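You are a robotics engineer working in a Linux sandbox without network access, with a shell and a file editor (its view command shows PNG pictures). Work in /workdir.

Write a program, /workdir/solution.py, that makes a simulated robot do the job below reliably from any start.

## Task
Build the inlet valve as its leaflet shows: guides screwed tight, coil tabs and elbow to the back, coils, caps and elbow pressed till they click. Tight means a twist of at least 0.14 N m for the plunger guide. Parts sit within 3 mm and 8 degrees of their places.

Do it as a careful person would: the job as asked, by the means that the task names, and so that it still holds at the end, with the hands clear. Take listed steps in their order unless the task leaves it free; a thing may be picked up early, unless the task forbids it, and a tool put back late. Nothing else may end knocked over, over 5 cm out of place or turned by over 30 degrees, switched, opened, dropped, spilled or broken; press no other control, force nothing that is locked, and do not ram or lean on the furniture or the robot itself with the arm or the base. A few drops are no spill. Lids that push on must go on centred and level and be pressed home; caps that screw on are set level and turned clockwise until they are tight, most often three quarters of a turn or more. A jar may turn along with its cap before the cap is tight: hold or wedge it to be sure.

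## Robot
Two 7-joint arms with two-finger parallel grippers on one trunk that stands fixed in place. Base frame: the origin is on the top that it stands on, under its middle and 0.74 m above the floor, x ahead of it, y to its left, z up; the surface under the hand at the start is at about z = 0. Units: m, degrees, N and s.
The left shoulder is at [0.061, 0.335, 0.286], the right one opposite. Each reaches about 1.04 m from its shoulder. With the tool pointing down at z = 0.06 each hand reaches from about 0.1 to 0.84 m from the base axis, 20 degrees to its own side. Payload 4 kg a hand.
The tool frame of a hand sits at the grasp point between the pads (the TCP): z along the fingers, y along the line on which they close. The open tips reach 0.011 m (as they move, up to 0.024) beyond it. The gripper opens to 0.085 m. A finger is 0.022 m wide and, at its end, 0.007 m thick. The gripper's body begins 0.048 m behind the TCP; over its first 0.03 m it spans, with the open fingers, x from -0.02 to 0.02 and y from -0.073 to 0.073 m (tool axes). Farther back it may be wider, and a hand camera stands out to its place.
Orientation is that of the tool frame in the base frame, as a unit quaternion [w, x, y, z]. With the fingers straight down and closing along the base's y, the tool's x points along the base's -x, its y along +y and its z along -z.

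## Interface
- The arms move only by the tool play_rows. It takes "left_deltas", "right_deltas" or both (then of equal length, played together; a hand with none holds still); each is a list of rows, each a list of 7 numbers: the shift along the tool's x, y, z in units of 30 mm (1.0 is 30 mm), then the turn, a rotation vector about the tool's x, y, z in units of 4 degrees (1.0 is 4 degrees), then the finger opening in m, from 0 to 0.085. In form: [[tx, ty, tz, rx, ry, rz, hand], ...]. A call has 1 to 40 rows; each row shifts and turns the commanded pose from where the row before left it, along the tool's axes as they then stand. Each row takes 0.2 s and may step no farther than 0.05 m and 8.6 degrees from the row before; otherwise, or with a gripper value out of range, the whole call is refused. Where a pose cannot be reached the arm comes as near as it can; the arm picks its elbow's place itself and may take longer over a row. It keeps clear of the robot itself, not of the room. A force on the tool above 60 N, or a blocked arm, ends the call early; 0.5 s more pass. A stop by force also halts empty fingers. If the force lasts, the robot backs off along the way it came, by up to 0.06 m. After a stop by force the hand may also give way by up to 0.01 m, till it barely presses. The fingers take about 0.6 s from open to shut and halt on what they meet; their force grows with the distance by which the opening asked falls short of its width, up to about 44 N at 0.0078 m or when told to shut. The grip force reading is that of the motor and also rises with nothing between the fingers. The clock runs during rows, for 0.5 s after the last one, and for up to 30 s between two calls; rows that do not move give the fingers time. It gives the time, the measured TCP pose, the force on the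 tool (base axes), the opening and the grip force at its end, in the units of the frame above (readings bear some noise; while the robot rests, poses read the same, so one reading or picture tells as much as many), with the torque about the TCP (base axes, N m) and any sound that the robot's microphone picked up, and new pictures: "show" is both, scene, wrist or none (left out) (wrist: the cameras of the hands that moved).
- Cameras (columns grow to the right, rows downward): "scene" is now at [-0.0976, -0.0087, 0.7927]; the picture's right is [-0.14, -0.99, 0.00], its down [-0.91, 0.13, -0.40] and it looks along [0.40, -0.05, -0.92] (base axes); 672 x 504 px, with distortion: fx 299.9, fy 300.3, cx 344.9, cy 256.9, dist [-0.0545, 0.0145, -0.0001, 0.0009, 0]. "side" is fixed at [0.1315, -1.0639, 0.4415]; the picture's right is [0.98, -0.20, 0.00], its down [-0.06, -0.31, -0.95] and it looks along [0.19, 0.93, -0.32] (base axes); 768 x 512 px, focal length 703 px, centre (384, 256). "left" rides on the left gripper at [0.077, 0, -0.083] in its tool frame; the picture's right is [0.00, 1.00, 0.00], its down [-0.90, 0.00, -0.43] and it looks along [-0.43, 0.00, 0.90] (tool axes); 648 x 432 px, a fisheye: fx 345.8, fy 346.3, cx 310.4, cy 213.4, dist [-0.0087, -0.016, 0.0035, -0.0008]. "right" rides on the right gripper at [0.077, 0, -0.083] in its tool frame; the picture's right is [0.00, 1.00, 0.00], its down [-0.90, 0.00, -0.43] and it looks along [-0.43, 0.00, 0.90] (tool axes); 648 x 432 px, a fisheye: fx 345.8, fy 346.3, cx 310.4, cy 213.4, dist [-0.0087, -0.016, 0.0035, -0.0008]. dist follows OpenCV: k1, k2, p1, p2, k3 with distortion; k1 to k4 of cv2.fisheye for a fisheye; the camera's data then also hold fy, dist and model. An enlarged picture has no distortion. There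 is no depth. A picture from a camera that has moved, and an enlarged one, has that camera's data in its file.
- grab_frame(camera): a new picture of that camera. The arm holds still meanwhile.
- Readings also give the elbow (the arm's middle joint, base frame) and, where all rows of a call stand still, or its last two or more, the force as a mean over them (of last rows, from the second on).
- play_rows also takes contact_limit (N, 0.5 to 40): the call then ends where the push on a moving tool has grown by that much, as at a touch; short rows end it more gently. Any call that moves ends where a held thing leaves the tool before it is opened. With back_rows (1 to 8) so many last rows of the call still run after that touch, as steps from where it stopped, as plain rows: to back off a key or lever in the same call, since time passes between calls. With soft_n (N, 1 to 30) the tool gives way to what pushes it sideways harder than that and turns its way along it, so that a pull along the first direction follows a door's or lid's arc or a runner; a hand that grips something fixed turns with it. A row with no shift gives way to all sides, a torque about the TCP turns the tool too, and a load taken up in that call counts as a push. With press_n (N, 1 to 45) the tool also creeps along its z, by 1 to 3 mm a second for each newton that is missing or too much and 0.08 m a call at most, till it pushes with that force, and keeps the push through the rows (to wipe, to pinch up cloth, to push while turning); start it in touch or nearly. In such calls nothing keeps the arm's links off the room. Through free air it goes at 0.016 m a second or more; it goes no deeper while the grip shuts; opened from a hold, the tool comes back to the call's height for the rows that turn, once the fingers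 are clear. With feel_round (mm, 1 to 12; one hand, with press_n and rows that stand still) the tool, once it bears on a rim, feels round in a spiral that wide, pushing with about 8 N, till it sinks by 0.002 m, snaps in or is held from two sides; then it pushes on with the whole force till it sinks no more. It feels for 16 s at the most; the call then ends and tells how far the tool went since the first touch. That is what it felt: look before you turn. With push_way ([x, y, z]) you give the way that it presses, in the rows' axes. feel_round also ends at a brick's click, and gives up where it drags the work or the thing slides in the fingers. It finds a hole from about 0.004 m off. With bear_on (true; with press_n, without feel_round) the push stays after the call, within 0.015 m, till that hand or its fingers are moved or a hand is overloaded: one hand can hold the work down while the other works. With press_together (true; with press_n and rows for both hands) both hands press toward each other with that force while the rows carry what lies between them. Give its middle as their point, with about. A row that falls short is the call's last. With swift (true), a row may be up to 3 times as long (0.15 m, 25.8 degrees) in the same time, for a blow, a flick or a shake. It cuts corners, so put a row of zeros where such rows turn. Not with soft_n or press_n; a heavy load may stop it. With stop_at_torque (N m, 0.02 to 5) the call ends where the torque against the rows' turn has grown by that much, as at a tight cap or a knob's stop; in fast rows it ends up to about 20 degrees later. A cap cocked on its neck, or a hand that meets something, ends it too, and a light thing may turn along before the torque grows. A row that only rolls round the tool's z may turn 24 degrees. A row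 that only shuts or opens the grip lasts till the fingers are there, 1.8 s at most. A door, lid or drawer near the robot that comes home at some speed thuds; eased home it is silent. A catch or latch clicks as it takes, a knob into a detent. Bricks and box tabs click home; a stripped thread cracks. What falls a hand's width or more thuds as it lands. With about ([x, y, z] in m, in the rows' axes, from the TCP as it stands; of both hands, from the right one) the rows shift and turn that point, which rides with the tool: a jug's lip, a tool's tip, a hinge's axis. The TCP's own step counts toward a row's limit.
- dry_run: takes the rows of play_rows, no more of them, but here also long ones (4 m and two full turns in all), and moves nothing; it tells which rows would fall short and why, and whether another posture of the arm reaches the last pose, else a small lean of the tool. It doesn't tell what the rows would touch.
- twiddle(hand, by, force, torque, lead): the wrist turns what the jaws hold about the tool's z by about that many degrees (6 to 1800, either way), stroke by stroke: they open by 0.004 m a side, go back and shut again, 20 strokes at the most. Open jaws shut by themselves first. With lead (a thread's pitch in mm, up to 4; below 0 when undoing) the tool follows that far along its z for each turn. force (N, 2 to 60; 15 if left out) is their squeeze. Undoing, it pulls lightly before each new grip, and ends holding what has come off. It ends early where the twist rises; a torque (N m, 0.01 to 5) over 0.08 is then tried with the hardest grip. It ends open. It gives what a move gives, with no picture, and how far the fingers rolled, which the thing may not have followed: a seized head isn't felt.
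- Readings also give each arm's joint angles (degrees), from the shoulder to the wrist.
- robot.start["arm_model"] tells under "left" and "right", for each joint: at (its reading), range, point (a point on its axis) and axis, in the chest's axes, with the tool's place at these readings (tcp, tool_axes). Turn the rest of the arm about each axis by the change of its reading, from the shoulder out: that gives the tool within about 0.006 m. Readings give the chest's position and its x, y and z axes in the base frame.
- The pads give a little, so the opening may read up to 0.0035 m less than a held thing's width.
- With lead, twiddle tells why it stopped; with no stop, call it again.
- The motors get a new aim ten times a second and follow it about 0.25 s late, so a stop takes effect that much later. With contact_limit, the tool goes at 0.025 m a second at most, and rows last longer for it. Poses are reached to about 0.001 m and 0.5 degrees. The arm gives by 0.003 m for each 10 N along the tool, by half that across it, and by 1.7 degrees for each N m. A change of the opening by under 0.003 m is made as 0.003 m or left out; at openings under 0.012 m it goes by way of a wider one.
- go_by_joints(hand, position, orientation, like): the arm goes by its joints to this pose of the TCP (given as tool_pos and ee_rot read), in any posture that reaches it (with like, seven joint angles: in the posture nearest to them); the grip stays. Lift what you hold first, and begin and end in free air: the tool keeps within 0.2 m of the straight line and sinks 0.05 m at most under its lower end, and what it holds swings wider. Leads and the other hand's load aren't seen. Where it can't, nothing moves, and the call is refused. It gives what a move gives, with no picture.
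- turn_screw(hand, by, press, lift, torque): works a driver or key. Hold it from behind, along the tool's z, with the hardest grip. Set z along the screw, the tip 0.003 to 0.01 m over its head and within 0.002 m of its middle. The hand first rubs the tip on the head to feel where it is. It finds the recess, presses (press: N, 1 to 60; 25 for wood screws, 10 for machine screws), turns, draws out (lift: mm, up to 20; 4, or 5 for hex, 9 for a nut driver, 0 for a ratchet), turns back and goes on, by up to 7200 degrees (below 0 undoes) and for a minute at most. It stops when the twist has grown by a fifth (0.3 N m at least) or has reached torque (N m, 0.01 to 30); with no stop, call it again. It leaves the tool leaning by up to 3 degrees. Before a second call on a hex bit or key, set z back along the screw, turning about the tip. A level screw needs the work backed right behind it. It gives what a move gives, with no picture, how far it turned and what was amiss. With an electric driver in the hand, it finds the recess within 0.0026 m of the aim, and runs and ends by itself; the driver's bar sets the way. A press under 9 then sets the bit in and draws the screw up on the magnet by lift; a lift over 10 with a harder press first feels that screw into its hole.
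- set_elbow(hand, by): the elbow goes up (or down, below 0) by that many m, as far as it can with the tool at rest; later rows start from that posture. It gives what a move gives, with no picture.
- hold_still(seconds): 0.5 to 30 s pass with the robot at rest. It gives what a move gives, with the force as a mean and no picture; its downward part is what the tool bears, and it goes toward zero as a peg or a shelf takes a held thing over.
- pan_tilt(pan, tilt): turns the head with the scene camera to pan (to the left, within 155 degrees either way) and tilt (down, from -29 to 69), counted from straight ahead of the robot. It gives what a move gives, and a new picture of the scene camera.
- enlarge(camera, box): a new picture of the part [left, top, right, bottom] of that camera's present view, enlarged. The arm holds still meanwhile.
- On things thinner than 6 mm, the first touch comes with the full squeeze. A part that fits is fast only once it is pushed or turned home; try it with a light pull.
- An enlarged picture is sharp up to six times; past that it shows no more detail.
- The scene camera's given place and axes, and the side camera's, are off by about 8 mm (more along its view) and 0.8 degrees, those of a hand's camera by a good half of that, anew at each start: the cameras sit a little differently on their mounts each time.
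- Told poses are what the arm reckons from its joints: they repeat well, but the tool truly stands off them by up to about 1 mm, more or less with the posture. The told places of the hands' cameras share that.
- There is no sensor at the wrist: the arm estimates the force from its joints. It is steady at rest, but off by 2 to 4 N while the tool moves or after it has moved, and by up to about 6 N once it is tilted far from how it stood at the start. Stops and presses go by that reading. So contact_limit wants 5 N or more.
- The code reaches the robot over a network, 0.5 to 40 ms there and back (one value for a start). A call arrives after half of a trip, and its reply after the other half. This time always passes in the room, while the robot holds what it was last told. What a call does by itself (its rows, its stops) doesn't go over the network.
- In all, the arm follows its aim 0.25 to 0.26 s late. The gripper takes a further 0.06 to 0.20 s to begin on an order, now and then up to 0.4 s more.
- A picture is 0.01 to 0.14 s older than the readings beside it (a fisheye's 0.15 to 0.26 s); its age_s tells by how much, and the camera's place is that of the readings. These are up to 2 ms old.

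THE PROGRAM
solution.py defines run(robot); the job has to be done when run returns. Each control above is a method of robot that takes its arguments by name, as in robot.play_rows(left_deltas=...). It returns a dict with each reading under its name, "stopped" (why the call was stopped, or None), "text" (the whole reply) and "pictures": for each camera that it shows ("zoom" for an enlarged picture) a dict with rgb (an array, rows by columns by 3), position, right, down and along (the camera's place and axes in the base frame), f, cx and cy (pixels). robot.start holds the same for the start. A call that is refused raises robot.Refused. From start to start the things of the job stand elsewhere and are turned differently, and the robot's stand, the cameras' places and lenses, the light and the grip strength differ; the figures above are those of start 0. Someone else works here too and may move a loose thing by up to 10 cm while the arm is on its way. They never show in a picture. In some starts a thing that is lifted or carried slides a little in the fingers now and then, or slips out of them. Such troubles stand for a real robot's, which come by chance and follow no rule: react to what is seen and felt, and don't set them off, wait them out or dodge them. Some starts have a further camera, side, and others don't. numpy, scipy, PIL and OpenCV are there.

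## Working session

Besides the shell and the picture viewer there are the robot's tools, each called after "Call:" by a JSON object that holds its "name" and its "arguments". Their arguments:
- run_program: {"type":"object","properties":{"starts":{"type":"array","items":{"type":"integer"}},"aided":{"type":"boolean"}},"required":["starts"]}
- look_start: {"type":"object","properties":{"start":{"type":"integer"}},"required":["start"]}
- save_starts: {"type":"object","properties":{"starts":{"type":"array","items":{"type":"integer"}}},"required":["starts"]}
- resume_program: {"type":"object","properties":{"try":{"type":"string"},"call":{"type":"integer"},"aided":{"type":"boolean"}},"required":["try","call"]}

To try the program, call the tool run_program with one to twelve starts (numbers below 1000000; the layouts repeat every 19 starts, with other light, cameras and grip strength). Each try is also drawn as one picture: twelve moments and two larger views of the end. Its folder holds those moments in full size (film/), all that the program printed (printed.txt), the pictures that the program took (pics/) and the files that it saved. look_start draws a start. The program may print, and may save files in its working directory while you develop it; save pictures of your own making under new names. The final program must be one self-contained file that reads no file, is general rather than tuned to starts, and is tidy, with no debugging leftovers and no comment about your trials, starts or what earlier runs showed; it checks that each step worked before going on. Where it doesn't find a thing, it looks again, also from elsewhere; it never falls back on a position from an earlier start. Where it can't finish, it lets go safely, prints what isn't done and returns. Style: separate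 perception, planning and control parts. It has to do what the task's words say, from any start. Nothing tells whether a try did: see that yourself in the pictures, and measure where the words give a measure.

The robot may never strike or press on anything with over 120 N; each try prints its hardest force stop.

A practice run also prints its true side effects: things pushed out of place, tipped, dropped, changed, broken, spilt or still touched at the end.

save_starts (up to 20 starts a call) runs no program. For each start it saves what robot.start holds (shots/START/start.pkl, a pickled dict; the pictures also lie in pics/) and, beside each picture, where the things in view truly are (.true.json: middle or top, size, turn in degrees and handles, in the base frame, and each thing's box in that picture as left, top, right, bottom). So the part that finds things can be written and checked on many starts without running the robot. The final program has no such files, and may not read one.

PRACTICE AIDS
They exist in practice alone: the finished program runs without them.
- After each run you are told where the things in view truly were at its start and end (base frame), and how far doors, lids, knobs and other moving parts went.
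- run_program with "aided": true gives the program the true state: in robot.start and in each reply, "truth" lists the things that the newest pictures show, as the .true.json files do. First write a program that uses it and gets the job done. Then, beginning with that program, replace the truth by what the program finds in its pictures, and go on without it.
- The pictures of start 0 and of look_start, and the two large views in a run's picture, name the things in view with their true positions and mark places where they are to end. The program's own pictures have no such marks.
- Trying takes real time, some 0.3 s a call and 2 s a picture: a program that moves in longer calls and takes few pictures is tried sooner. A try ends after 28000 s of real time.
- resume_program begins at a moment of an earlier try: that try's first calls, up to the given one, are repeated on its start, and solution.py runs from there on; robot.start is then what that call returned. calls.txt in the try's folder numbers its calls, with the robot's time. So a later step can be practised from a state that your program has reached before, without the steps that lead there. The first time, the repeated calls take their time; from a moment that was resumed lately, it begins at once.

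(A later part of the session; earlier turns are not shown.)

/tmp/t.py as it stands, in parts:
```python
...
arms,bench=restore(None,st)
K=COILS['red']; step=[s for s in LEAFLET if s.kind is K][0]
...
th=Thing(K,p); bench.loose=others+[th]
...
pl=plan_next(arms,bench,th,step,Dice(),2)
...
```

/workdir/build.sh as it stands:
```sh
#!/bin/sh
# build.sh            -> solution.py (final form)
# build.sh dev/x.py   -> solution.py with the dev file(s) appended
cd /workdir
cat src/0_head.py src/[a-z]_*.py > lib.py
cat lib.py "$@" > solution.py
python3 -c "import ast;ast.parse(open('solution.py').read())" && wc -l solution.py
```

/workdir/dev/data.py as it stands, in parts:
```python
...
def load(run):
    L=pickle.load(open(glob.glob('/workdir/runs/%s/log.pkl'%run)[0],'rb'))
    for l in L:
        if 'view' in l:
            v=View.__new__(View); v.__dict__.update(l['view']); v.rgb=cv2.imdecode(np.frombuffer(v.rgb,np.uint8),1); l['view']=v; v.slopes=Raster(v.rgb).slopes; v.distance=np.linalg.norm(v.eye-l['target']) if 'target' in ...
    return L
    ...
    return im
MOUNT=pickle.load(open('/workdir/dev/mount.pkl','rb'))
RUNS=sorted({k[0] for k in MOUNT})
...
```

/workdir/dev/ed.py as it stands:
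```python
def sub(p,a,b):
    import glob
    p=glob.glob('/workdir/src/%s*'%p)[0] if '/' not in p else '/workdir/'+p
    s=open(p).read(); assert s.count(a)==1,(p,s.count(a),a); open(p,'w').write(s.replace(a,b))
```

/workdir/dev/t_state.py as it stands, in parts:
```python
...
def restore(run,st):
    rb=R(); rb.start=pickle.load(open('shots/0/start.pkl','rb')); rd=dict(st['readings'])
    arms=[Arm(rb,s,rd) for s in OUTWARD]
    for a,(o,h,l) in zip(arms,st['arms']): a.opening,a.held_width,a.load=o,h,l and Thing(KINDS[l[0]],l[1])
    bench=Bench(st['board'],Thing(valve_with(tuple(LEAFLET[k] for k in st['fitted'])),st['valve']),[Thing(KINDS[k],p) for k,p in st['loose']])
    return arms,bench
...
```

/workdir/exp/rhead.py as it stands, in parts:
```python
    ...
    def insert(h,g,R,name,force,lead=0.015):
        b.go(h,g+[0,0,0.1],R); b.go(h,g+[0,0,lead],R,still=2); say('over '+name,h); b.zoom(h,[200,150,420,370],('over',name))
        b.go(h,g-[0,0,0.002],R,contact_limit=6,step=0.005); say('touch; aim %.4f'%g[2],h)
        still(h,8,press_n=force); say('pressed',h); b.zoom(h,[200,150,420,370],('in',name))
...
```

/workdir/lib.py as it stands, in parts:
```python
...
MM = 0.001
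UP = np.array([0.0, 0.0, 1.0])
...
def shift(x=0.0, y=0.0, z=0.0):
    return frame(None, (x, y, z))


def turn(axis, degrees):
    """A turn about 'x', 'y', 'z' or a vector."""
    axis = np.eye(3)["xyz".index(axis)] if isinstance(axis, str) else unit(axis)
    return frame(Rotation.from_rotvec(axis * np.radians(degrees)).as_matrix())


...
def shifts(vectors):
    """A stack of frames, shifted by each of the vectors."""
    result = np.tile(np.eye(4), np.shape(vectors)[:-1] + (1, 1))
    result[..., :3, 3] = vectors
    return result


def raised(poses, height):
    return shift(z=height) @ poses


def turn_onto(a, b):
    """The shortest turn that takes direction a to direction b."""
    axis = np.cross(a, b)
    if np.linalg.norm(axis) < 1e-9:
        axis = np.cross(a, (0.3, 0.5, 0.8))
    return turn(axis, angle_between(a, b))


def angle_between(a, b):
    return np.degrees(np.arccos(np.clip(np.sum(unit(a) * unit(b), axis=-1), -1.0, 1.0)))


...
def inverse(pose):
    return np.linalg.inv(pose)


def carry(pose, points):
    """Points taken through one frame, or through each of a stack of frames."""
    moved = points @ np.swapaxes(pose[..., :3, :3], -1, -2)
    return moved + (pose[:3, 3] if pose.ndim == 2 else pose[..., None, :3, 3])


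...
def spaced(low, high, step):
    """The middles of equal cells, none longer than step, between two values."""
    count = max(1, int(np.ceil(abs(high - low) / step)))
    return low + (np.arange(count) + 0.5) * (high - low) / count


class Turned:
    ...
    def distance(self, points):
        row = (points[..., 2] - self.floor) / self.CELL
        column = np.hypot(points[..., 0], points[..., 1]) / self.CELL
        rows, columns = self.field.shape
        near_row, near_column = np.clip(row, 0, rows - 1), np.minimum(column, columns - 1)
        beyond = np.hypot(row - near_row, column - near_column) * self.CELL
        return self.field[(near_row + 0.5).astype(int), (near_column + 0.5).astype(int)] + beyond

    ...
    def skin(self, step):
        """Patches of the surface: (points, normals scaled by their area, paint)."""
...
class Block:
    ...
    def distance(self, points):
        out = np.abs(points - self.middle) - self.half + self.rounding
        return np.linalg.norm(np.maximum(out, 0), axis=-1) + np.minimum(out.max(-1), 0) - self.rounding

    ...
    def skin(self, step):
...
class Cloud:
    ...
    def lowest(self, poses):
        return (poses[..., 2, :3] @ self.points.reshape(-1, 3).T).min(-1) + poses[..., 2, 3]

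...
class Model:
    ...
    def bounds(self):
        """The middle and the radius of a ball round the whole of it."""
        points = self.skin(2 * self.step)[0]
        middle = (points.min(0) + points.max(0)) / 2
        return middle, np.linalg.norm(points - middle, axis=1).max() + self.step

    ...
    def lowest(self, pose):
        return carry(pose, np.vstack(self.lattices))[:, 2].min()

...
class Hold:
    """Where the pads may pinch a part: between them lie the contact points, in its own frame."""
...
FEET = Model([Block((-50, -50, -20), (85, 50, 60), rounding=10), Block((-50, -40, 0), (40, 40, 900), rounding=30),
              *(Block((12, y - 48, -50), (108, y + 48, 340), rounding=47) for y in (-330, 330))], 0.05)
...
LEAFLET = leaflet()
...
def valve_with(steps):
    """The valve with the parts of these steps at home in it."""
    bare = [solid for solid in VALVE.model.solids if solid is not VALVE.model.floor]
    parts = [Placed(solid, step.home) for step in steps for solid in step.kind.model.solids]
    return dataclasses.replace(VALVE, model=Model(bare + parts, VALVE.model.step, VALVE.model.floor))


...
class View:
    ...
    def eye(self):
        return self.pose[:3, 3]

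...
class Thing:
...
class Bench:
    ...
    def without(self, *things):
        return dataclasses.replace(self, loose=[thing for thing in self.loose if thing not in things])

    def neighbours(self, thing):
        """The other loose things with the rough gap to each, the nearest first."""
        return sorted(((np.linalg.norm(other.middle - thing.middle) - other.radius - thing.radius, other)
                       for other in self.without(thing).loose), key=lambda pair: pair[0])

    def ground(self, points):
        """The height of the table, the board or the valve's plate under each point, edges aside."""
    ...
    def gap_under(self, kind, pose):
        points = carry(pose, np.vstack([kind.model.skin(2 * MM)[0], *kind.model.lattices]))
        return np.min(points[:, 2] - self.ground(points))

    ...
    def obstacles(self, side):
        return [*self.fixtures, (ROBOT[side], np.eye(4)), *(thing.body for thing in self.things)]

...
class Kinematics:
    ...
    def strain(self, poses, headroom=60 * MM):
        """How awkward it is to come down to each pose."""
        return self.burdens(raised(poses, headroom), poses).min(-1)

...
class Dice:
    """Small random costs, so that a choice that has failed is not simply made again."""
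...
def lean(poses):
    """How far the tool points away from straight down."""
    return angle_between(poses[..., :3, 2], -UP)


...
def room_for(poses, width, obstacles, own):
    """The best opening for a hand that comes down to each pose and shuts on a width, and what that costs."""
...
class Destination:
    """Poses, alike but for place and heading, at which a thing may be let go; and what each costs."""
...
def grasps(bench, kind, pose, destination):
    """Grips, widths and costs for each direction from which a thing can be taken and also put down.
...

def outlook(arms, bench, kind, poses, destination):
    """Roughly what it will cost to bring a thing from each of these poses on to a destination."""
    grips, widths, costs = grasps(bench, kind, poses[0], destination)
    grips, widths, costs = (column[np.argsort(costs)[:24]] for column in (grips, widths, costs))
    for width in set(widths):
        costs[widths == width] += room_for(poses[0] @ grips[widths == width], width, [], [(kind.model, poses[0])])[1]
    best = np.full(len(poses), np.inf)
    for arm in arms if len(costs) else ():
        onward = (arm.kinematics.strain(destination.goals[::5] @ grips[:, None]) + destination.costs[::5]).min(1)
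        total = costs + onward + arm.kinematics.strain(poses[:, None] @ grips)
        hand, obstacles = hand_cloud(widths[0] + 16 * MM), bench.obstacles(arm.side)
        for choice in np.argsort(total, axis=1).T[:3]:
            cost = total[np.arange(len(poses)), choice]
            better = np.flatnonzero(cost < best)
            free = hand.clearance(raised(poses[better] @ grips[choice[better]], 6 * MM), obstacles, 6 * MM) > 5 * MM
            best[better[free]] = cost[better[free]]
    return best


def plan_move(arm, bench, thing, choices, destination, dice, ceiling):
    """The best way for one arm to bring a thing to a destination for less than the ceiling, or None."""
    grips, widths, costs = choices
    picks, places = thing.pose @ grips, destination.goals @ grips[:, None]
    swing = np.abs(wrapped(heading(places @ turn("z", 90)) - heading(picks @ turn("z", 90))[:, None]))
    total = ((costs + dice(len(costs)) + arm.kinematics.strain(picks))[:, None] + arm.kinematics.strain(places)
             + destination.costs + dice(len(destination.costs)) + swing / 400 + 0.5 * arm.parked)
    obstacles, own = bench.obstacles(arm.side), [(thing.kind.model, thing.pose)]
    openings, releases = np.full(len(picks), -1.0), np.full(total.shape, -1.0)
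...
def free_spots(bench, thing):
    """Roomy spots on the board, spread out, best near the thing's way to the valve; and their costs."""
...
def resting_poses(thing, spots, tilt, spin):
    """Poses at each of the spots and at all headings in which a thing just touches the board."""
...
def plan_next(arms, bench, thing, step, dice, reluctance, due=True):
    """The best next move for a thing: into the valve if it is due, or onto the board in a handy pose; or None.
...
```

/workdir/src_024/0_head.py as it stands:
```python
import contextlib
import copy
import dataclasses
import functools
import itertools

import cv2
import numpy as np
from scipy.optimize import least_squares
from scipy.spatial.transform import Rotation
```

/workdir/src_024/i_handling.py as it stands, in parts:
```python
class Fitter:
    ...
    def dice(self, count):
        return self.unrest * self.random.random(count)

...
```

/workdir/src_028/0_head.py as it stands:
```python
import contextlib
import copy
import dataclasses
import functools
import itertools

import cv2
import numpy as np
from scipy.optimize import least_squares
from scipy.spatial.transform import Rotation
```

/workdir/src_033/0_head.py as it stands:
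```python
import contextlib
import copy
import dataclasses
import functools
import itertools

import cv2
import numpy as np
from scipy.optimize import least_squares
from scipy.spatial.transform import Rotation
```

```bash
cd /workdir; python3 /tmp/t.py | cut -c1-220; cat >> /tmp/t.py <<'EOF'
lib.plan_move=pm; lib.outlook=ol
b=bench.without(th)
spots,c=free_spots(b,th); dest=Destination(resting_poses(th,spots,0,0),np.zeros(180),73,False)
for pose in (th.pose,pl.goal):
  g,w,c=grasps(b,K,pose,dest)
  for gi,ci in zip(g,c):
    P=(pose@gi)[None]
    print(round(ci,1),lean(P[0]).round(),(gi[:3,3]*1e3).round(),[room_for(P,w[0],o,[(K.model,pose)])[1] for o in ([],b.obstacles('left')[:1],b.obstacles('left'),b.obstacles('right'))],[a.kinematics.strain(P) for a in arms])
  print()
EOF
python3 /tmp/t.py | tail -20
```

```text
outlook 0.0 -> 0.0 0.0 [0.  0.  0.  0.1 0.1 0.1 0.1 0.1 0.1 0.1 0.  0.  0.  0.  0.  0.  0.  0. ]
left dest tilt 0.0 n 8 best c 6.1 strain [0.     2.4828    inf] room [inf inf] dest cost 2.0 None
right dest tilt 0.0 n 8 best c 6.1 strain [0. 0. 0.] room [inf inf inf inf inf inf inf inf] dest cost 2.0 None
outlook 90.0 -> 0.0 inf [inf inf inf inf inf inf inf inf inf inf inf inf inf inf inf inf inf inf]
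outlook 90.0 -> 0.0 3.22068347359913 [4.2 3.9 3.4 3.4 3.4 3.4 3.4 3.8 3.8 4.8 5.  5.6 6.3 5.  4.3 4.2 4.2 4.2]
left dest tilt 90.0 n 21 best c 3.3 strain [inf inf inf] room [] dest cost 5.4 None
right dest tilt 90.0 n 21 best c 3.3 strain [inf inf inf] room [] dest cost 5.4 None
outlook 90.0 -> 0.0 inf [inf inf inf inf inf inf inf inf inf inf inf inf inf inf inf inf inf inf]
outlook 90.0 -> 0.0 8.092492246981475 [ 8.1  8.1  8.2  9.5  8.6 10.2  inf  inf  inf  inf  inf  9.2  8.8  8.8  8.8  inf  inf  8.1]
outlook 90.0 -> 90.0 9.039122579679766 [ 9.9  9.2  9.2  inf  inf 12.8  inf  9.2  9.   inf  inf  9.6 11.8  inf  inf  inf  inf  inf]
left dest tilt 90.0 n 161 best c 1.6 strain [0. 0. 0.] room [inf inf inf 1.9 1.1 1.1 0.9 0.2 0.9 1.  1.1 1.6 1.5 1.5 1.2 1.4 1.  0.  0.  1. ] dest cost 13.1 14.724943086380119
right dest tilt 90.0 n 161 best c 1.6 strain [0. 0. 0.] room [inf inf inf inf inf 1.9 1.1 1.1 0.9 0.2 0.9 1.  1.1 1.6 1.5 1.5 1.2 1.4 inf inf] dest cost 13.1 None
[('screen', array([ 0.33 , -0.197,  0.021])), ('screen', array([0.463, 0.047, 0.021])), ('blue coil', array([ 0.406, -0.05 ,  0.027])), ('blue cap', array([ 0.42 , -0.201,  0.027])), ('red cap', array([0.208, 0.241, 0.02
right dest tilt 90.0 n 161 best c 1.6 strain [0. 0. 0.] room [inf inf inf inf inf 1.9 1.1 1.1 0.9 0.2 0.9 1.  1.1 1.6 1.5 1.5 1.2 1.4 inf inf] dest cost 13.1 None
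[('screen', array([ 0.33 , -0.197,  0.021])), ('screen', array([0.463, 0.047, 0.021])), ('blue coil', array([ 0.406, -0.05 ,  0.027])), ('blue cap', array([ 0.42 , -0.201,  0.027])), ('red cap', array([0.208, 0.241, 0.028])), ('red coil', array([ 0.3  , -0.281,  0.025])), ('holder', array([0.36 , 0.059, 0.018])), ('holder', array([0.29 , 0.104, 0.015])), ('holder', array([ 0.225, -0.206,  0.015])), ('valve', array([ 0.277, -0.08 ,  0.059]))]
8.5 56.0 [-14. -14.  40.] [array([0.]), array([inf]), array([inf]), array([inf])] [array([inf]), array([0.])]
8.4 51.0 [-15. -15.  29.] [array([0.]), array([1.6571]), array([inf]), array([inf])] [array([inf]), array([0.])]
6.1 34.0 [-15. -16.  26.] [array([0.]), array([inf]), array([inf]), array([inf])] [array([0.]), array([0.])]
8.9 44.0 [-15. -15.  36.] [array([0.]), array([inf]), array([inf]), array([inf])] [array([2.4828]), array([0.0919])]
8.1 51.0 [-15. -15.  29.] [array([0.]), array([1.6571]), array([inf]), array([inf])] [array([inf]), array([0.179])]
8.2 56.0 [-14. -15.  40.] [array([0.]), array([1.5494]), array([inf]), array([inf])] [array([inf]), array([0.2293])]
8.2 60.0 [-13. -14.  40.] [array([0.]), array([1.784]), array([inf]), array([inf])] [array([inf]), array([0.2664])]
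8.3 64.0 [-12. -13.  31.] [array([0.]), array([inf]), array([inf]), array([inf])] [array([inf]), array([0.2965])]

8.5 56.0 [-14. -14.  40.] [array([0.]), array([inf]), array([inf]), array([inf])] [array([inf]), array([0.])]
8.4 51.0 [-15. -15.  29.] [array([0.]), array([1.7094]), array([inf]), array([inf])] [array([inf]), array([0.])]
6.1 34.0 [-15. -16.  26.] [array([0.]), array([inf]), array([inf]), array([inf])] [array([0.]), array([0.])]
8.9 44.0 [-15. -15.  36.] [array([0.]), array([inf]), array([inf]), array([inf])] [array([3.0203]), array([0.0842])]
8.1 51.0 [-15. -15.  29.] [array([0.]), array([1.7094]), array([inf]), array([inf])] [array([inf]), array([0.1706])]
8.2 56.0 [-14. -15.  40.] [array([0.]), array([1.5994]), array([inf]), array([inf])] [array([inf]), array([0.22])]
8.2 60.0 [-13. -14.  40.] [array([0.]), array([1.8388]), array([inf]), array([inf])] [array([inf]), array([0.2567])]
8.3 64.0 [-12. -13.  31.] [array([0.]), array([inf]), array([inf]), array([inf])] [array([inf]), array([0.2871])]
```

```bash
cd /workdir; cp lib.py /tmp/lib_old.py; cat > /tmp/e.py <<'EOF'
import sys,re; sys.path.insert(0,'/workdir/dev')
from ed import sub
s=open('/workdir/src/f_plans.py').read()
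a=s.index('def outlook('); b=s.index('def plan_move(')
s=s[:a]+'''def outlook(arms, bench, kind, poses, destination):
    """Roughly what it will cost to bring a thing from each of these poses on to a destination."""
    all_grips, widths, all_costs = grasps(bench, kind, poses[0], destination)
    best = np.full(len(poses), np.inf)
    for width in set(widths):
        chosen = np.flatnonzero(widths == width)[np.argsort(all_costs[widths == width])[:24]]
        grips = all_grips[chosen]
        costs = all_costs[chosen] + room_for(poses[0] @ grips, width, [], [(kind.model, poses[0])])[1]
        for arm in arms:
            onward = (arm.kinematics.strain(destination.goals[::5] @ grips[:, None]) + destination.costs[::5]).min(1)
            total = costs + onward + arm.kinematics.strain(poses[:, None] @ grips)
            for choice in np.argsort(total, axis=1).T[:3]:
                cost = total[np.arange(len(poses)), choice]
                better = np.flatnonzero(cost < best - 0.3)
                room = room_for(poses[better] @ grips[choice[better]], width, bench.obstacles(arm.side), [])[1]
                best[better] = np.minimum(best[better], cost[better] + room)
    return best


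'''+s[b:]
open('/workdir/src/f_plans.py','w').write(s)
EOF
python3 /tmp/e.py; sh build.sh dev/rec.py; python3 dev/t_coil.py
```

```text
2629 solution.py
CASE [ 0.1578 -0.3107  0.016 ] 90.0 -74.0
  right final False lean 37/37 cost 21.0 open 48 goal [ 0.233 -0.314  0.027] tilt 90 spin -74 grip [-11. -19.  -2.] closing [-0.9  0.5  0. ]  7.0s
  left final False lean 56/50 cost 11.3 open 48 goal [0.412 0.128 0.027] tilt 90 spin -180 grip [ 10. -12.  16.] closing [0. 0. 1.]  3.5s
  right final False lean 40/50 cost 5.4 open 48 goal [0.399 0.147 0.011] tilt 0 spin -180 grip [12. -0. 28.] closing [-0. -1.  0.]  0.7s
  left final True lean 0/0 cost 0.2 open 48 goal [ 0.285 -0.046  0.071] tilt 0 spin -180 grip [ 0.  0. 31.] closing [-0. -1.  0.]  0.2s
CASE [ 0.2875 -0.2687  0.0271] 90.0 -74.0
  left final False lean 1/1 cost 15.9 open 48 goal [ 0.282 -0.28   0.027] tilt 90 spin -74 grip [ -3. -10.  16.] closing [ 0.  0. -1.]  3.5s
  right final False lean 46/60 cost 11.6 open 48 goal [0.415 0.133 0.027] tilt 90 spin -180 grip [  8. -14.  16.] closing [ 0.  0. -1.]  3.4s
  right final False lean 40/50 cost 5.5 open 48 goal [0.399 0.147 0.011] tilt 0 spin -180 grip [12. -0. 28.] closing [-0. -1.  0.]  0.7s
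  left final True lean 0/0 cost 0.2 open 48 goal [ 0.285 -0.046  0.071] tilt 0 spin -180 grip [ 0.  0. 31.] closing [-0. -1.  0.]  0.2s
CASE [ 0.284  -0.2877  0.027 ] 90.0 75.0
  left final False lean 60/45 cost 9.7 open 48 goal [ 0.312 -0.292  0.027] tilt 90 spin -180 grip [11. 11. 16.] closing [ 0.  0. -1.]  5.0s
  left final False lean 25/65 cost 5.1 open 48 goal [ 0.296 -0.288  0.011] tilt 0 spin -180 grip [14.  0. 23.] closing [-0.  1.  0.]  0.7s
  left final True lean 0/0 cost 0.2 open 48 goal [ 0.285 -0.046  0.071] tilt 0 spin -180 grip [ 0.  0. 31.] closing [-0. -1.  0.]  0.2s
CASE [ 0.2923 -0.296   0.027 ] 90.0 -75.0
  right final False lean 40/65 cost 11.0 open 48 goal [0.416 0.139 0.027] tilt 90 spin -180 grip [  9. -20.  16.] closing [ 0.  0. -1.]  3.5s
  right final False lean 40/50 cost 4.5 open 48 goal [0.399 0.147 0.011] tilt 0 spin -180 grip [12. -0. 28.] closing [-0. -1.  0.]  0.7s
  left final True lean 0/0 cost 0.2 open 48 goal [ 0.285 -0.046  0.071] tilt 0 spin -180 grip [ 0.  0. 31.] closing [-0. -1.  0.]  0.2s
CASE [0.4124 0.1627 0.027 ] 90.0 75.0
  left final False lean 45/60 cost 8.9 open 48 goal [0.455 0.204 0.027] tilt 90 spin -180 grip [ 8. 14. 16.] closing [0. 0. 1.]  3.8s
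  right final False lean 40/50 cost 4.5 open 48 goal [0.336 0.186 0.011] tilt 0 spin -180 grip [12. -0. 28.] closing [-0. -1.  0.]  0.7s
  right final True lean 0/0 cost 0.2 open 48 goal [ 0.285 -0.046  0.071] tilt 0 spin -180 grip [ 0.  0. 31.] closing [0. 1. 0.]  0.2s
CASE [0.3922 0.166  0.027 ] 90.0 104.0
  left final False lean 6/70 cost 11.3 open 48 goal [0.456 0.199 0.027] tilt 90 spin -180 grip [10. 10. 16.] closing [0. 0. 1.]  3.3s
  right final False lean 40/50 cost 4.5 open 48 goal [0.336 0.186 0.011] tilt 0 spin -180 grip [12. -0. 28.] closing [-0. -1.  0.]  0.7s
  right final True lean 0/0 cost 0.2 open 48 goal [ 0.285 -0.046  0.071] tilt 0 spin -180 grip [ 0.  0. 31.] closing [0. 1. 0.]  0.2s
CASE [0.2269 0.154  0.043 ] 180.0 0.0
  right final False lean 20/70 cost 9.9 open 48 goal [0.348 0.148 0.027] tilt 90 spin -180 grip [11.  0.  4.] closing [0. 1. 0.]  2.0s
  left final False lean 25/65 cost 4.8 open 48 goal [0.447 0.141 0.011] tilt 0 spin -180 grip [14.  0. 23.] closing [-0.  1.  0.]  0.7s
  left final True lean 0/0 cost 0.4 open 48 goal [ 0.285 -0.046  0.071] tilt 0 spin -180 grip [ 0.  0. 31.] closing [ 0.3 -1.   0. ]  0.2s
CASE [ 0.4243 -0.2673  0.027 ] 90.0 -104.0
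  right final False lean 1/1 cost 15.0 open 48 goal [ 0.367 -0.298  0.027] tilt 90 spin -104 grip [  3. -10.  16.] closing [ 0.  0. -1.]  3.1s
  left final False lean 36/40 cost 10.3 open 48 goal [ 0.352 -0.295  0.027] tilt 90 spin -180 grip [ 11. -10.  16.] closing [ 0.  0. -1.]  1.1s
  left final False lean 40/50 cost 5.6 open 48 goal [ 0.428 -0.324  0.011] tilt 0 spin -180 grip [12. -0. 28.] closing [-0. -1.  0.]  0.6s
  right final True lean 0/0 cost 0.4 open 48 goal [ 0.285 -0.046  0.071] tilt 0 spin -180 grip [ 0.  0. 31.] closing [0.5 0.9 0. ]  0.2s
CASE [ 0.316  -0.2857  0.0267] 90.0 -135.0
  right final False lean 30/15 cost 8.1 open 48 goal [ 0.455 -0.347  0.027] tilt 90 spin -180 grip [14. -4. 16.] closing [ 0.  0. -1.]  3.3s
  left final False lean 40/50 cost 4.5 open 48 goal [ 0.254 -0.286  0.011] tilt 0 spin -180 grip [12. -0. 28.] closing [-0. -1.  0.]  0.6s
  left final True lean 0/0 cost 0.1 open 48 goal [ 0.285 -0.046  0.071] tilt 0 spin -180 grip [ 0.  0. 31.] closing [-0. -1.  0.]  0.2s
CASE [ 0.2891 -0.2919  0.027 ] 90.0 165.0
  left final False lean 40/50 cost 3.7 open 48 goal [ 0.446 -0.346  0.011] tilt 0 spin -180 grip [11.  3. 31.] closing [ 0.3 -1.   0. ]  0.6s
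  right final True lean 0/0 cost 0.4 open 48 goal [ 0.285 -0.046  0.071] tilt 0 spin -180 grip [ 0.  0. 31.] closing [0. 1. 0.]  0.2s
```

```bash
cd /workdir; cat > dev/t_chain.py <<'EOF'
"""random dropped poses of each kind: does the planner's chain end in the valve?"""
import sys; sys.path.insert(0,'dev')
from t_state import *
st=pickle.load(open('runs/034_start129/states.pkl','rb'))[0]
arms,bench=restore(None,st); rng=np.random.default_rng(int(sys.argv[1])); everything=list(bench.loose)
RESTS={'coil':[(90,75),(90,-75),(90,105),(90,-135),(180,0)],'cap':[(90,0),(180,0)],'elbow':[(90,90),(90,-90),(90,180),(180,0),(35,0)],'screen':[(60,0),(118,0),(180,0)],'guide':[(106,0),(0,0)],'diaphragm':[(108,0),(47,0),(180,0),(75,0)],'plunger':[(90,0)]}
for i,step in enumerate(LEAFLET):
  K=step.kind
  if 'blue' in step.where: continue
  bench.valve.kind=valve_with(tuple(LEAFLET[:i]))
  others=[t for t in everything if any(s.kind is t.kind for s in LEAFLET[i+1:])]
  for tilt,spin in RESTS[K.name.split()[-1]]:
    while True:
        x,y=rng.uniform(.13,.48),rng.uniform(-.38,.25)
        p=turn('z',rng.uniform(0,360))@turn('y',tilt)@turn('z',spin)@shifts(-K.model.bounds[0]); p=shift(x,y)@p
        p=raised(p,-bench.gap_under(K,p)); pts=carry(p,K.model.skin(2*MM)[0])
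        if min(m.distance(carry(inverse(q),pts)).min() for m,q in [t.body for t in others+bench.fixed if t is not bench.valve]+[(FEET,np.eye(4))])>.002 and bench.valve.kind.model.distance(carry(inverse(bench.valve.pose),pts)).min()>-.0005 and np.ptp(bench.ground(pts))==0: break
    s='%s (%d,%d) at %.2f %.2f %.3f: '%(K.name,tilt,spin,x,y,K.model.lowest(p)); t0=time.time(); dice=Dice()
    for moves in range(6):
        th=Thing(K,p); bench.loose=others+[th]
        pl=plan_next(arms,bench,th,step,dice,2+moves); dice.unrest+=.3*moves
        if pl is None: s+='NONE '+str([(round(g*1e3),t.kind.name) for g,t in bench.neighbours(th)[:1]])+' valve %.0f'%(1e3*bench.valve.kind.model.distance(carry(inverse(bench.valve.pose),pts+.004*UP)).min()); break
        p=pl.goal; tl=angle_between(p[:3,2],UP)
        s+='%s%.0f/%.0f c%.0f t%.0f > '%(pl.arm.side[0],lean(th.pose@pl.grip),lean(p@pl.grip),pl.cost,tl)
        if pl.final: break
        if 0<tl<=K.righting+.5: p=shift(*carry(p,K.model.bounds[0])[:2],.011)
    else: s+='LOOP'
    print(s,'%.0fs'%(time.time()-t0),flush=True)
EOF
(python3 dev/t_chain.py 1 > /tmp/c1.txt 2>&1; python3 dev/t_chain.py 3 > /tmp/c3.txt 2>&1) & python3 dev/t_chain.py 2 > /tmp/c2.txt 2>&1;  python3 dev/t_chain.py 4 > /tmp/c4.txt 2>&1; wait; cat /tmp/c1.txt; grep -hE "NONE|LOOP|Error" /tmp/c[234].txt
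```

```text
elbow (90,90) at 0.31 0.22 0.012: l30/60 c4 t0 >  4s
elbow (90,-90) at 0.46 -0.18 0.012: l10/10 c7 t90 > l60/30 c3 t0 >  4s
elbow (90,180) at 0.14 0.09 0.001: r0/0 c12 t90 > r55/35 c4 t0 >  5s
elbow (180,0) at 0.25 0.12 0.012: r30/60 c11 t90 > l55/35 c4 t0 >  3s
elbow (35,0) at 0.29 -0.30 0.011: l15/20 c3 t0 >  1s
diaphragm (108,0) at 0.20 -0.21 0.011: l3/70 c10 t35 > r0/0 c3 t0 >  3s
diaphragm (47,0) at 0.23 -0.07 0.024: NONE [(133, 'screen')] valve 4 3s
diaphragm (180,0) at 0.47 0.08 0.011: NONE [(3, 'screen')] valve 145 1s
diaphragm (75,0) at 0.23 -0.28 0.011: l0/75 c5 t0 >  1s
plunger (90,0) at 0.31 -0.31 0.011: l140/50 c8 t0 >  4s
guide (106,0) at 0.40 0.01 0.011: l4/4 c6 t106 > r31/75 c6 t0 > r0/0 c0 t0 >  5s
guide (0,0) at 0.14 -0.05 0.000: l0/0 c0 t0 >  1s
red coil (90,75) at 0.15 0.02 0.000: r45/60 c9 t90 > r50/40 c5 t0 > r0/0 c1 t0 >  8s
red coil (90,-75) at 0.41 -0.26 0.011: l40/65 c10 t90 > l40/50 c5 t0 > l0/0 c0 t0 >  6s
red coil (90,105) at 0.43 0.17 0.011: r35/40 c8 t90 > r40/50 c5 t0 > l0/0 c0 t0 >  4s
red coil (90,-135) at 0.23 -0.38 0.011: l5/40 c10 t90 > r40/50 c5 t0 > r0/0 c0 t0 >  5s
red coil (180,0) at 0.38 0.15 0.011: l50/40 c7 t90 > r40/50 c4 t0 > r0/0 c1 t0 >  2s
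screen (60,0) at 0.21 0.02 0.011: r10/50 c4 t0 >  2s
screen (118,0) at 0.47 -0.29 0.011: l18/40 c10 t60 > r60/0 c2 t0 >  2s
screen (180,0) at 0.44 -0.11 0.011: NONE [(11, 'blue cap')] valve 89 2s
red cap (90,0) at 0.14 0.04 0.000: l25/65 c4 t0 > r0/0 c0 t0 >  1s
red cap (180,0) at 0.42 0.18 0.011: r50/40 c7 t90 > r50/40 c4 t0 > r0/0 c0 t0 >  2s
elbow (90,-90) at 0.36 -0.03 0.012: NONE [(-6, 'blue coil')] valve 1 5s
diaphragm (180,0) at 0.37 -0.31 0.011: NONE [(85, 'diaphragm')] valve 155 1s
screen (180,0) at 0.47 -0.10 0.011: NONE [(40, 'blue cap')] valve 115 2s
elbow (35,0) at 0.47 -0.19 0.011: NONE [(6, 'blue cap')] valve 123 3s
diaphragm (180,0) at 0.26 -0.32 0.011: NONE [(-9, 'plunger')] valve 161 1s
screen (180,0) at 0.20 0.16 0.011: NONE [(42, 'red cap')] valve 158 2s
diaphragm (108,0) at 0.19 0.00 0.011: NONE [(86, 'diaphragm')] valve 10 2s
diaphragm (47,0) at 0.47 -0.16 0.011: NONE [(5, 'blue cap')] valve 118 3s
diaphragm (180,0) at 0.31 0.02 0.011: NONE [(76, 'blue coil')] valve 22 1s
screen (180,0) at 0.36 -0.15 0.011: NONE [(29, 'screen')] valve 8 2s
```

```bash
cd /workdir; cat > /tmp/e.py <<'EOF'
import sys,re; sys.path.insert(0,'/workdir/dev')
from ed import sub
sub('b_', '''    closing: tuple = None       # the line on which they close; None for any across the z axis


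def along_axis(width, low, high):
    return Hold(width * MM, np.outer(spaced(low, high, 1.0), UP) * MM)


def across_faces(width, middle, radius, closing):
    ring = [(radius * np.cos(a), radius * np.sin(a), 0) for a in spaced(0, 2 * np.pi, 0.5)]
    return Hold(width * MM, (carry(turn_onto(UP, closing), np.array(ring)) + middle) * MM, closing)
''', '''    closing: tuple              # the line on which they close; None for any across the z axis
    cost: float


def along_axis(width, low, high, cost=0):
    return Hold(width * MM, np.outer(spaced(low, high, 1.0), UP) * MM, None, cost)


def across_faces(width, middle, radius, closing, cost=0):
    ring = [(radius * np.cos(a), radius * np.sin(a), 0) for a in spaced(0, 2 * np.pi, 0.5)]
    return Hold(width * MM, (carry(turn_onto(UP, closing), np.array(ring)) + middle) * MM, closing, cost)
''')
sub('b_', 'across_faces(32, (0, 0, 16), 9.5, (0, 0, 1))', 'across_faces(32, (0, 0, 16), 9.5, (0, 0, 1), 1)')
sub('b_', 'across_faces(18, (0, 0, 27), 4, (0, 1, 0))', 'across_faces(18, (0, 0, 27), 4, (0, 1, 0), 1)')
sub('b_', 'across_faces(34, (0, 0, 17), 3.5, (0, 0, 1))', 'across_faces(34, (0, 0, 17), 3.5, (0, 0, 1), 2)')
sub('b_', 'along_axis(35.4, 0, 19)', 'along_axis(35.4, 0, 19, 1)')
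sub('b_', '''(75, 0), (180, 0)), (along_axis(13.8, 4, 15),),
    height=15 * MM''', '''(75, 0), (180, 0)),
    (along_axis(13.8, 4, 15), along_axis(21.7, 0, 3, 7)), height=15 * MM''')
sub('b_', '''(along_axis(15, 9.5, 18),),''', '''(along_axis(15, 9.5, 18), along_axis(24.6, 6, 8.6, 7)),''')
sub('f_plans', 'for rank, hold in enumerate(kind.holds):', 'for hold in kind.holds:')
sub('f_plans', 'costs = costs + rank + 3 * slope', 'costs = costs + hold.cost + 3 * slope')
EOF
python3 /tmp/e.py; sh build.sh dev/rec.py; sed -i "s/  if 'blue' in step.where: continue/  if 'blue' in step.where or sys.argv[2:] and K.name.split()[-1] not in sys.argv[2:]: continue/" dev/t_chain.py
(python3 dev/t_chain.py 1 diaphragm screen; python3 dev/t_chain.py 3 diaphragm screen) > /tmp/c1.txt 2>&1 & (python3 dev/t_chain.py 2 diaphragm screen;  python3 dev/t_chain.py 4 diaphragm screen) > /tmp/c2.txt 2>&1; wait; cat /tmp/c[12].txt
```

```text
2630 solution.py
diaphragm (108,0) at 0.31 0.22 0.011: l13/60 c7 t35 > l0/0 c3 t0 >  4s
diaphragm (47,0) at 0.46 -0.18 0.011: r7/40 c4 t0 >  2s
diaphragm (180,0) at 0.14 0.09 0.000: NONE [(12, 'guide')] valve 112 2s
diaphragm (75,0) at 0.25 0.12 0.011: r20/55 c5 t0 >  1s
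screen (60,0) at 0.29 -0.30 0.011: r24/55 c5 t0 >  3s
screen (118,0) at 0.20 -0.21 0.011: l3/55 c10 t60 > r60/0 c2 t0 >  4s
screen (180,0) at 0.23 -0.07 0.024: NONE [(133, 'screen')] valve 4 3s
diaphragm (108,0) at 0.16 -0.23 0.000: NONE [(36, 'red coil')] valve 80 3s
diaphragm (47,0) at 0.33 -0.32 0.011: l7/40 c4 t0 >  2s
diaphragm (180,0) at 0.30 -0.28 0.011: r40/32 c20 t108 > l13/60 c8 t35 > r0/0 c3 t0 >  5s
diaphragm (75,0) at 0.17 -0.13 0.000: l0/75 c5 t0 >  1s
screen (60,0) at 0.46 -0.20 0.011: r60/0 c4 t0 >  3s
screen (118,0) at 0.37 -0.20 0.011: l3/55 c9 t60 > r60/0 c2 t0 >  4s
screen (180,0) at 0.47 -0.19 0.011: NONE [(21, 'blue cap')] valve 128 2s
diaphragm (108,0) at 0.16 -0.00 0.000: r25/25 c23 t108 > r13/60 c8 t35 > r0/0 c3 t0 >  7s
diaphragm (47,0) at 0.20 -0.35 0.011: l47/0 c3 t0 >  1s
diaphragm (180,0) at 0.36 -0.03 0.011: r30/42 c19 t108 > r13/60 c8 t35 > r0/0 c3 t0 >  5s
diaphragm (75,0) at 0.28 0.04 0.011: r20/55 c5 t0 >  1s
screen (60,0) at 0.35 0.23 0.011: r60/0 c2 t0 >  1s
screen (118,0) at 0.27 -0.26 0.011: l8/50 c10 t60 > r60/0 c2 t0 >  4s
screen (180,0) at 0.31 0.18 0.011: NONE [(76, 'red cap')] valve 178 3s
diaphragm (108,0) at 0.46 -0.06 0.011: r2/2 c11 t108 > r13/60 c8 t35 > l0/0 c3 t0 >  6s
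diaphragm (47,0) at 0.16 0.00 0.000: r2/45 c4 t0 >  2s
diaphragm (180,0) at 0.41 -0.27 0.011: r10/62 c19 t108 > r13/60 c8 t35 > r0/0 c3 t0 >  5s
diaphragm (75,0) at 0.32 0.19 0.011: r25/50 c5 t0 >  1s
screen (60,0) at 0.26 0.23 0.011: r40/20 c3 t0 >  1s
screen (118,0) at 0.47 -0.16 0.011: NONE [(5, 'blue cap')] valve 117 3s
screen (180,0) at 0.31 0.02 0.011: NONE [(125, 'screen')] valve 21 2s
```

```bash
cd /workdir; cat > /tmp/e.py <<'EOF'
import sys,re; sys.path.insert(0,'/workdir/dev')
from ed import sub
sub('b_', '((0, 0), (60, 0), (30, 0), (118, 0), (180, 0))', '((0, 0), (60, 0), (118, 0), (30, 0), (180, 0))')
sub('f_plans', '''    if thing.tilt > 5 and not kind.round:
''', '''    if thing.tilt > 170 and not kind.reversible:
        stations.append((kind.rests[2], 5))
    if thing.tilt > 5 and not kind.round:
''')
EOF
python3 /tmp/e.py; sh build.sh dev/rec.py; (python3 dev/t_chain.py 1 screen; python3 dev/t_chain.py 3  screen) > /tmp/c1.txt 2>&1 & (python3 dev/t_chain.py 2 screen;  python3 dev/t_chain.py 4 screen) > /tmp/c2.txt 2>&1; wait; cat /tmp/c[12].txt
```

```text
2632 solution.py
screen (60,0) at 0.31 0.22 0.011: l50/10 c4 t0 >  3s
screen (118,0) at 0.46 -0.18 0.011: r8/50 c10 t60 > l60/0 c2 t0 >  4s
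screen (180,0) at 0.42 -0.12 0.011: NONE [(-1, 'blue cap')] valve 71 4s
screen (60,0) at 0.16 -0.23 -0.000: l15/75 c7 t0 >  5s
screen (118,0) at 0.33 -0.32 0.011: l8/50 c10 t60 > r60/0 c2 t0 >  3s
screen (180,0) at 0.30 -0.28 0.011: l0/62 c26 t118 > r8/50 c11 t60 > l55/5 c3 t0 >  7s
screen (60,0) at 0.16 -0.00 -0.000: r0/60 c5 t0 >  3s
screen (118,0) at 0.20 -0.35 0.011: l8/50 c10 t60 > l60/0 c2 t0 >  4s
screen (180,0) at 0.36 -0.03 0.011: l40/22 c26 t118 > r3/55 c10 t60 > l55/5 c3 t0 >  7s
screen (60,0) at 0.46 -0.06 0.011: r0/60 c5 t0 >  3s
screen (118,0) at 0.16 0.00 0.000: r3/55 c9 t60 > l60/0 c2 t0 >  3s
screen (180,0) at 0.41 -0.27 0.011: r20/42 c26 t118 > r8/50 c11 t60 > r55/5 c3 t0 >  7s
```

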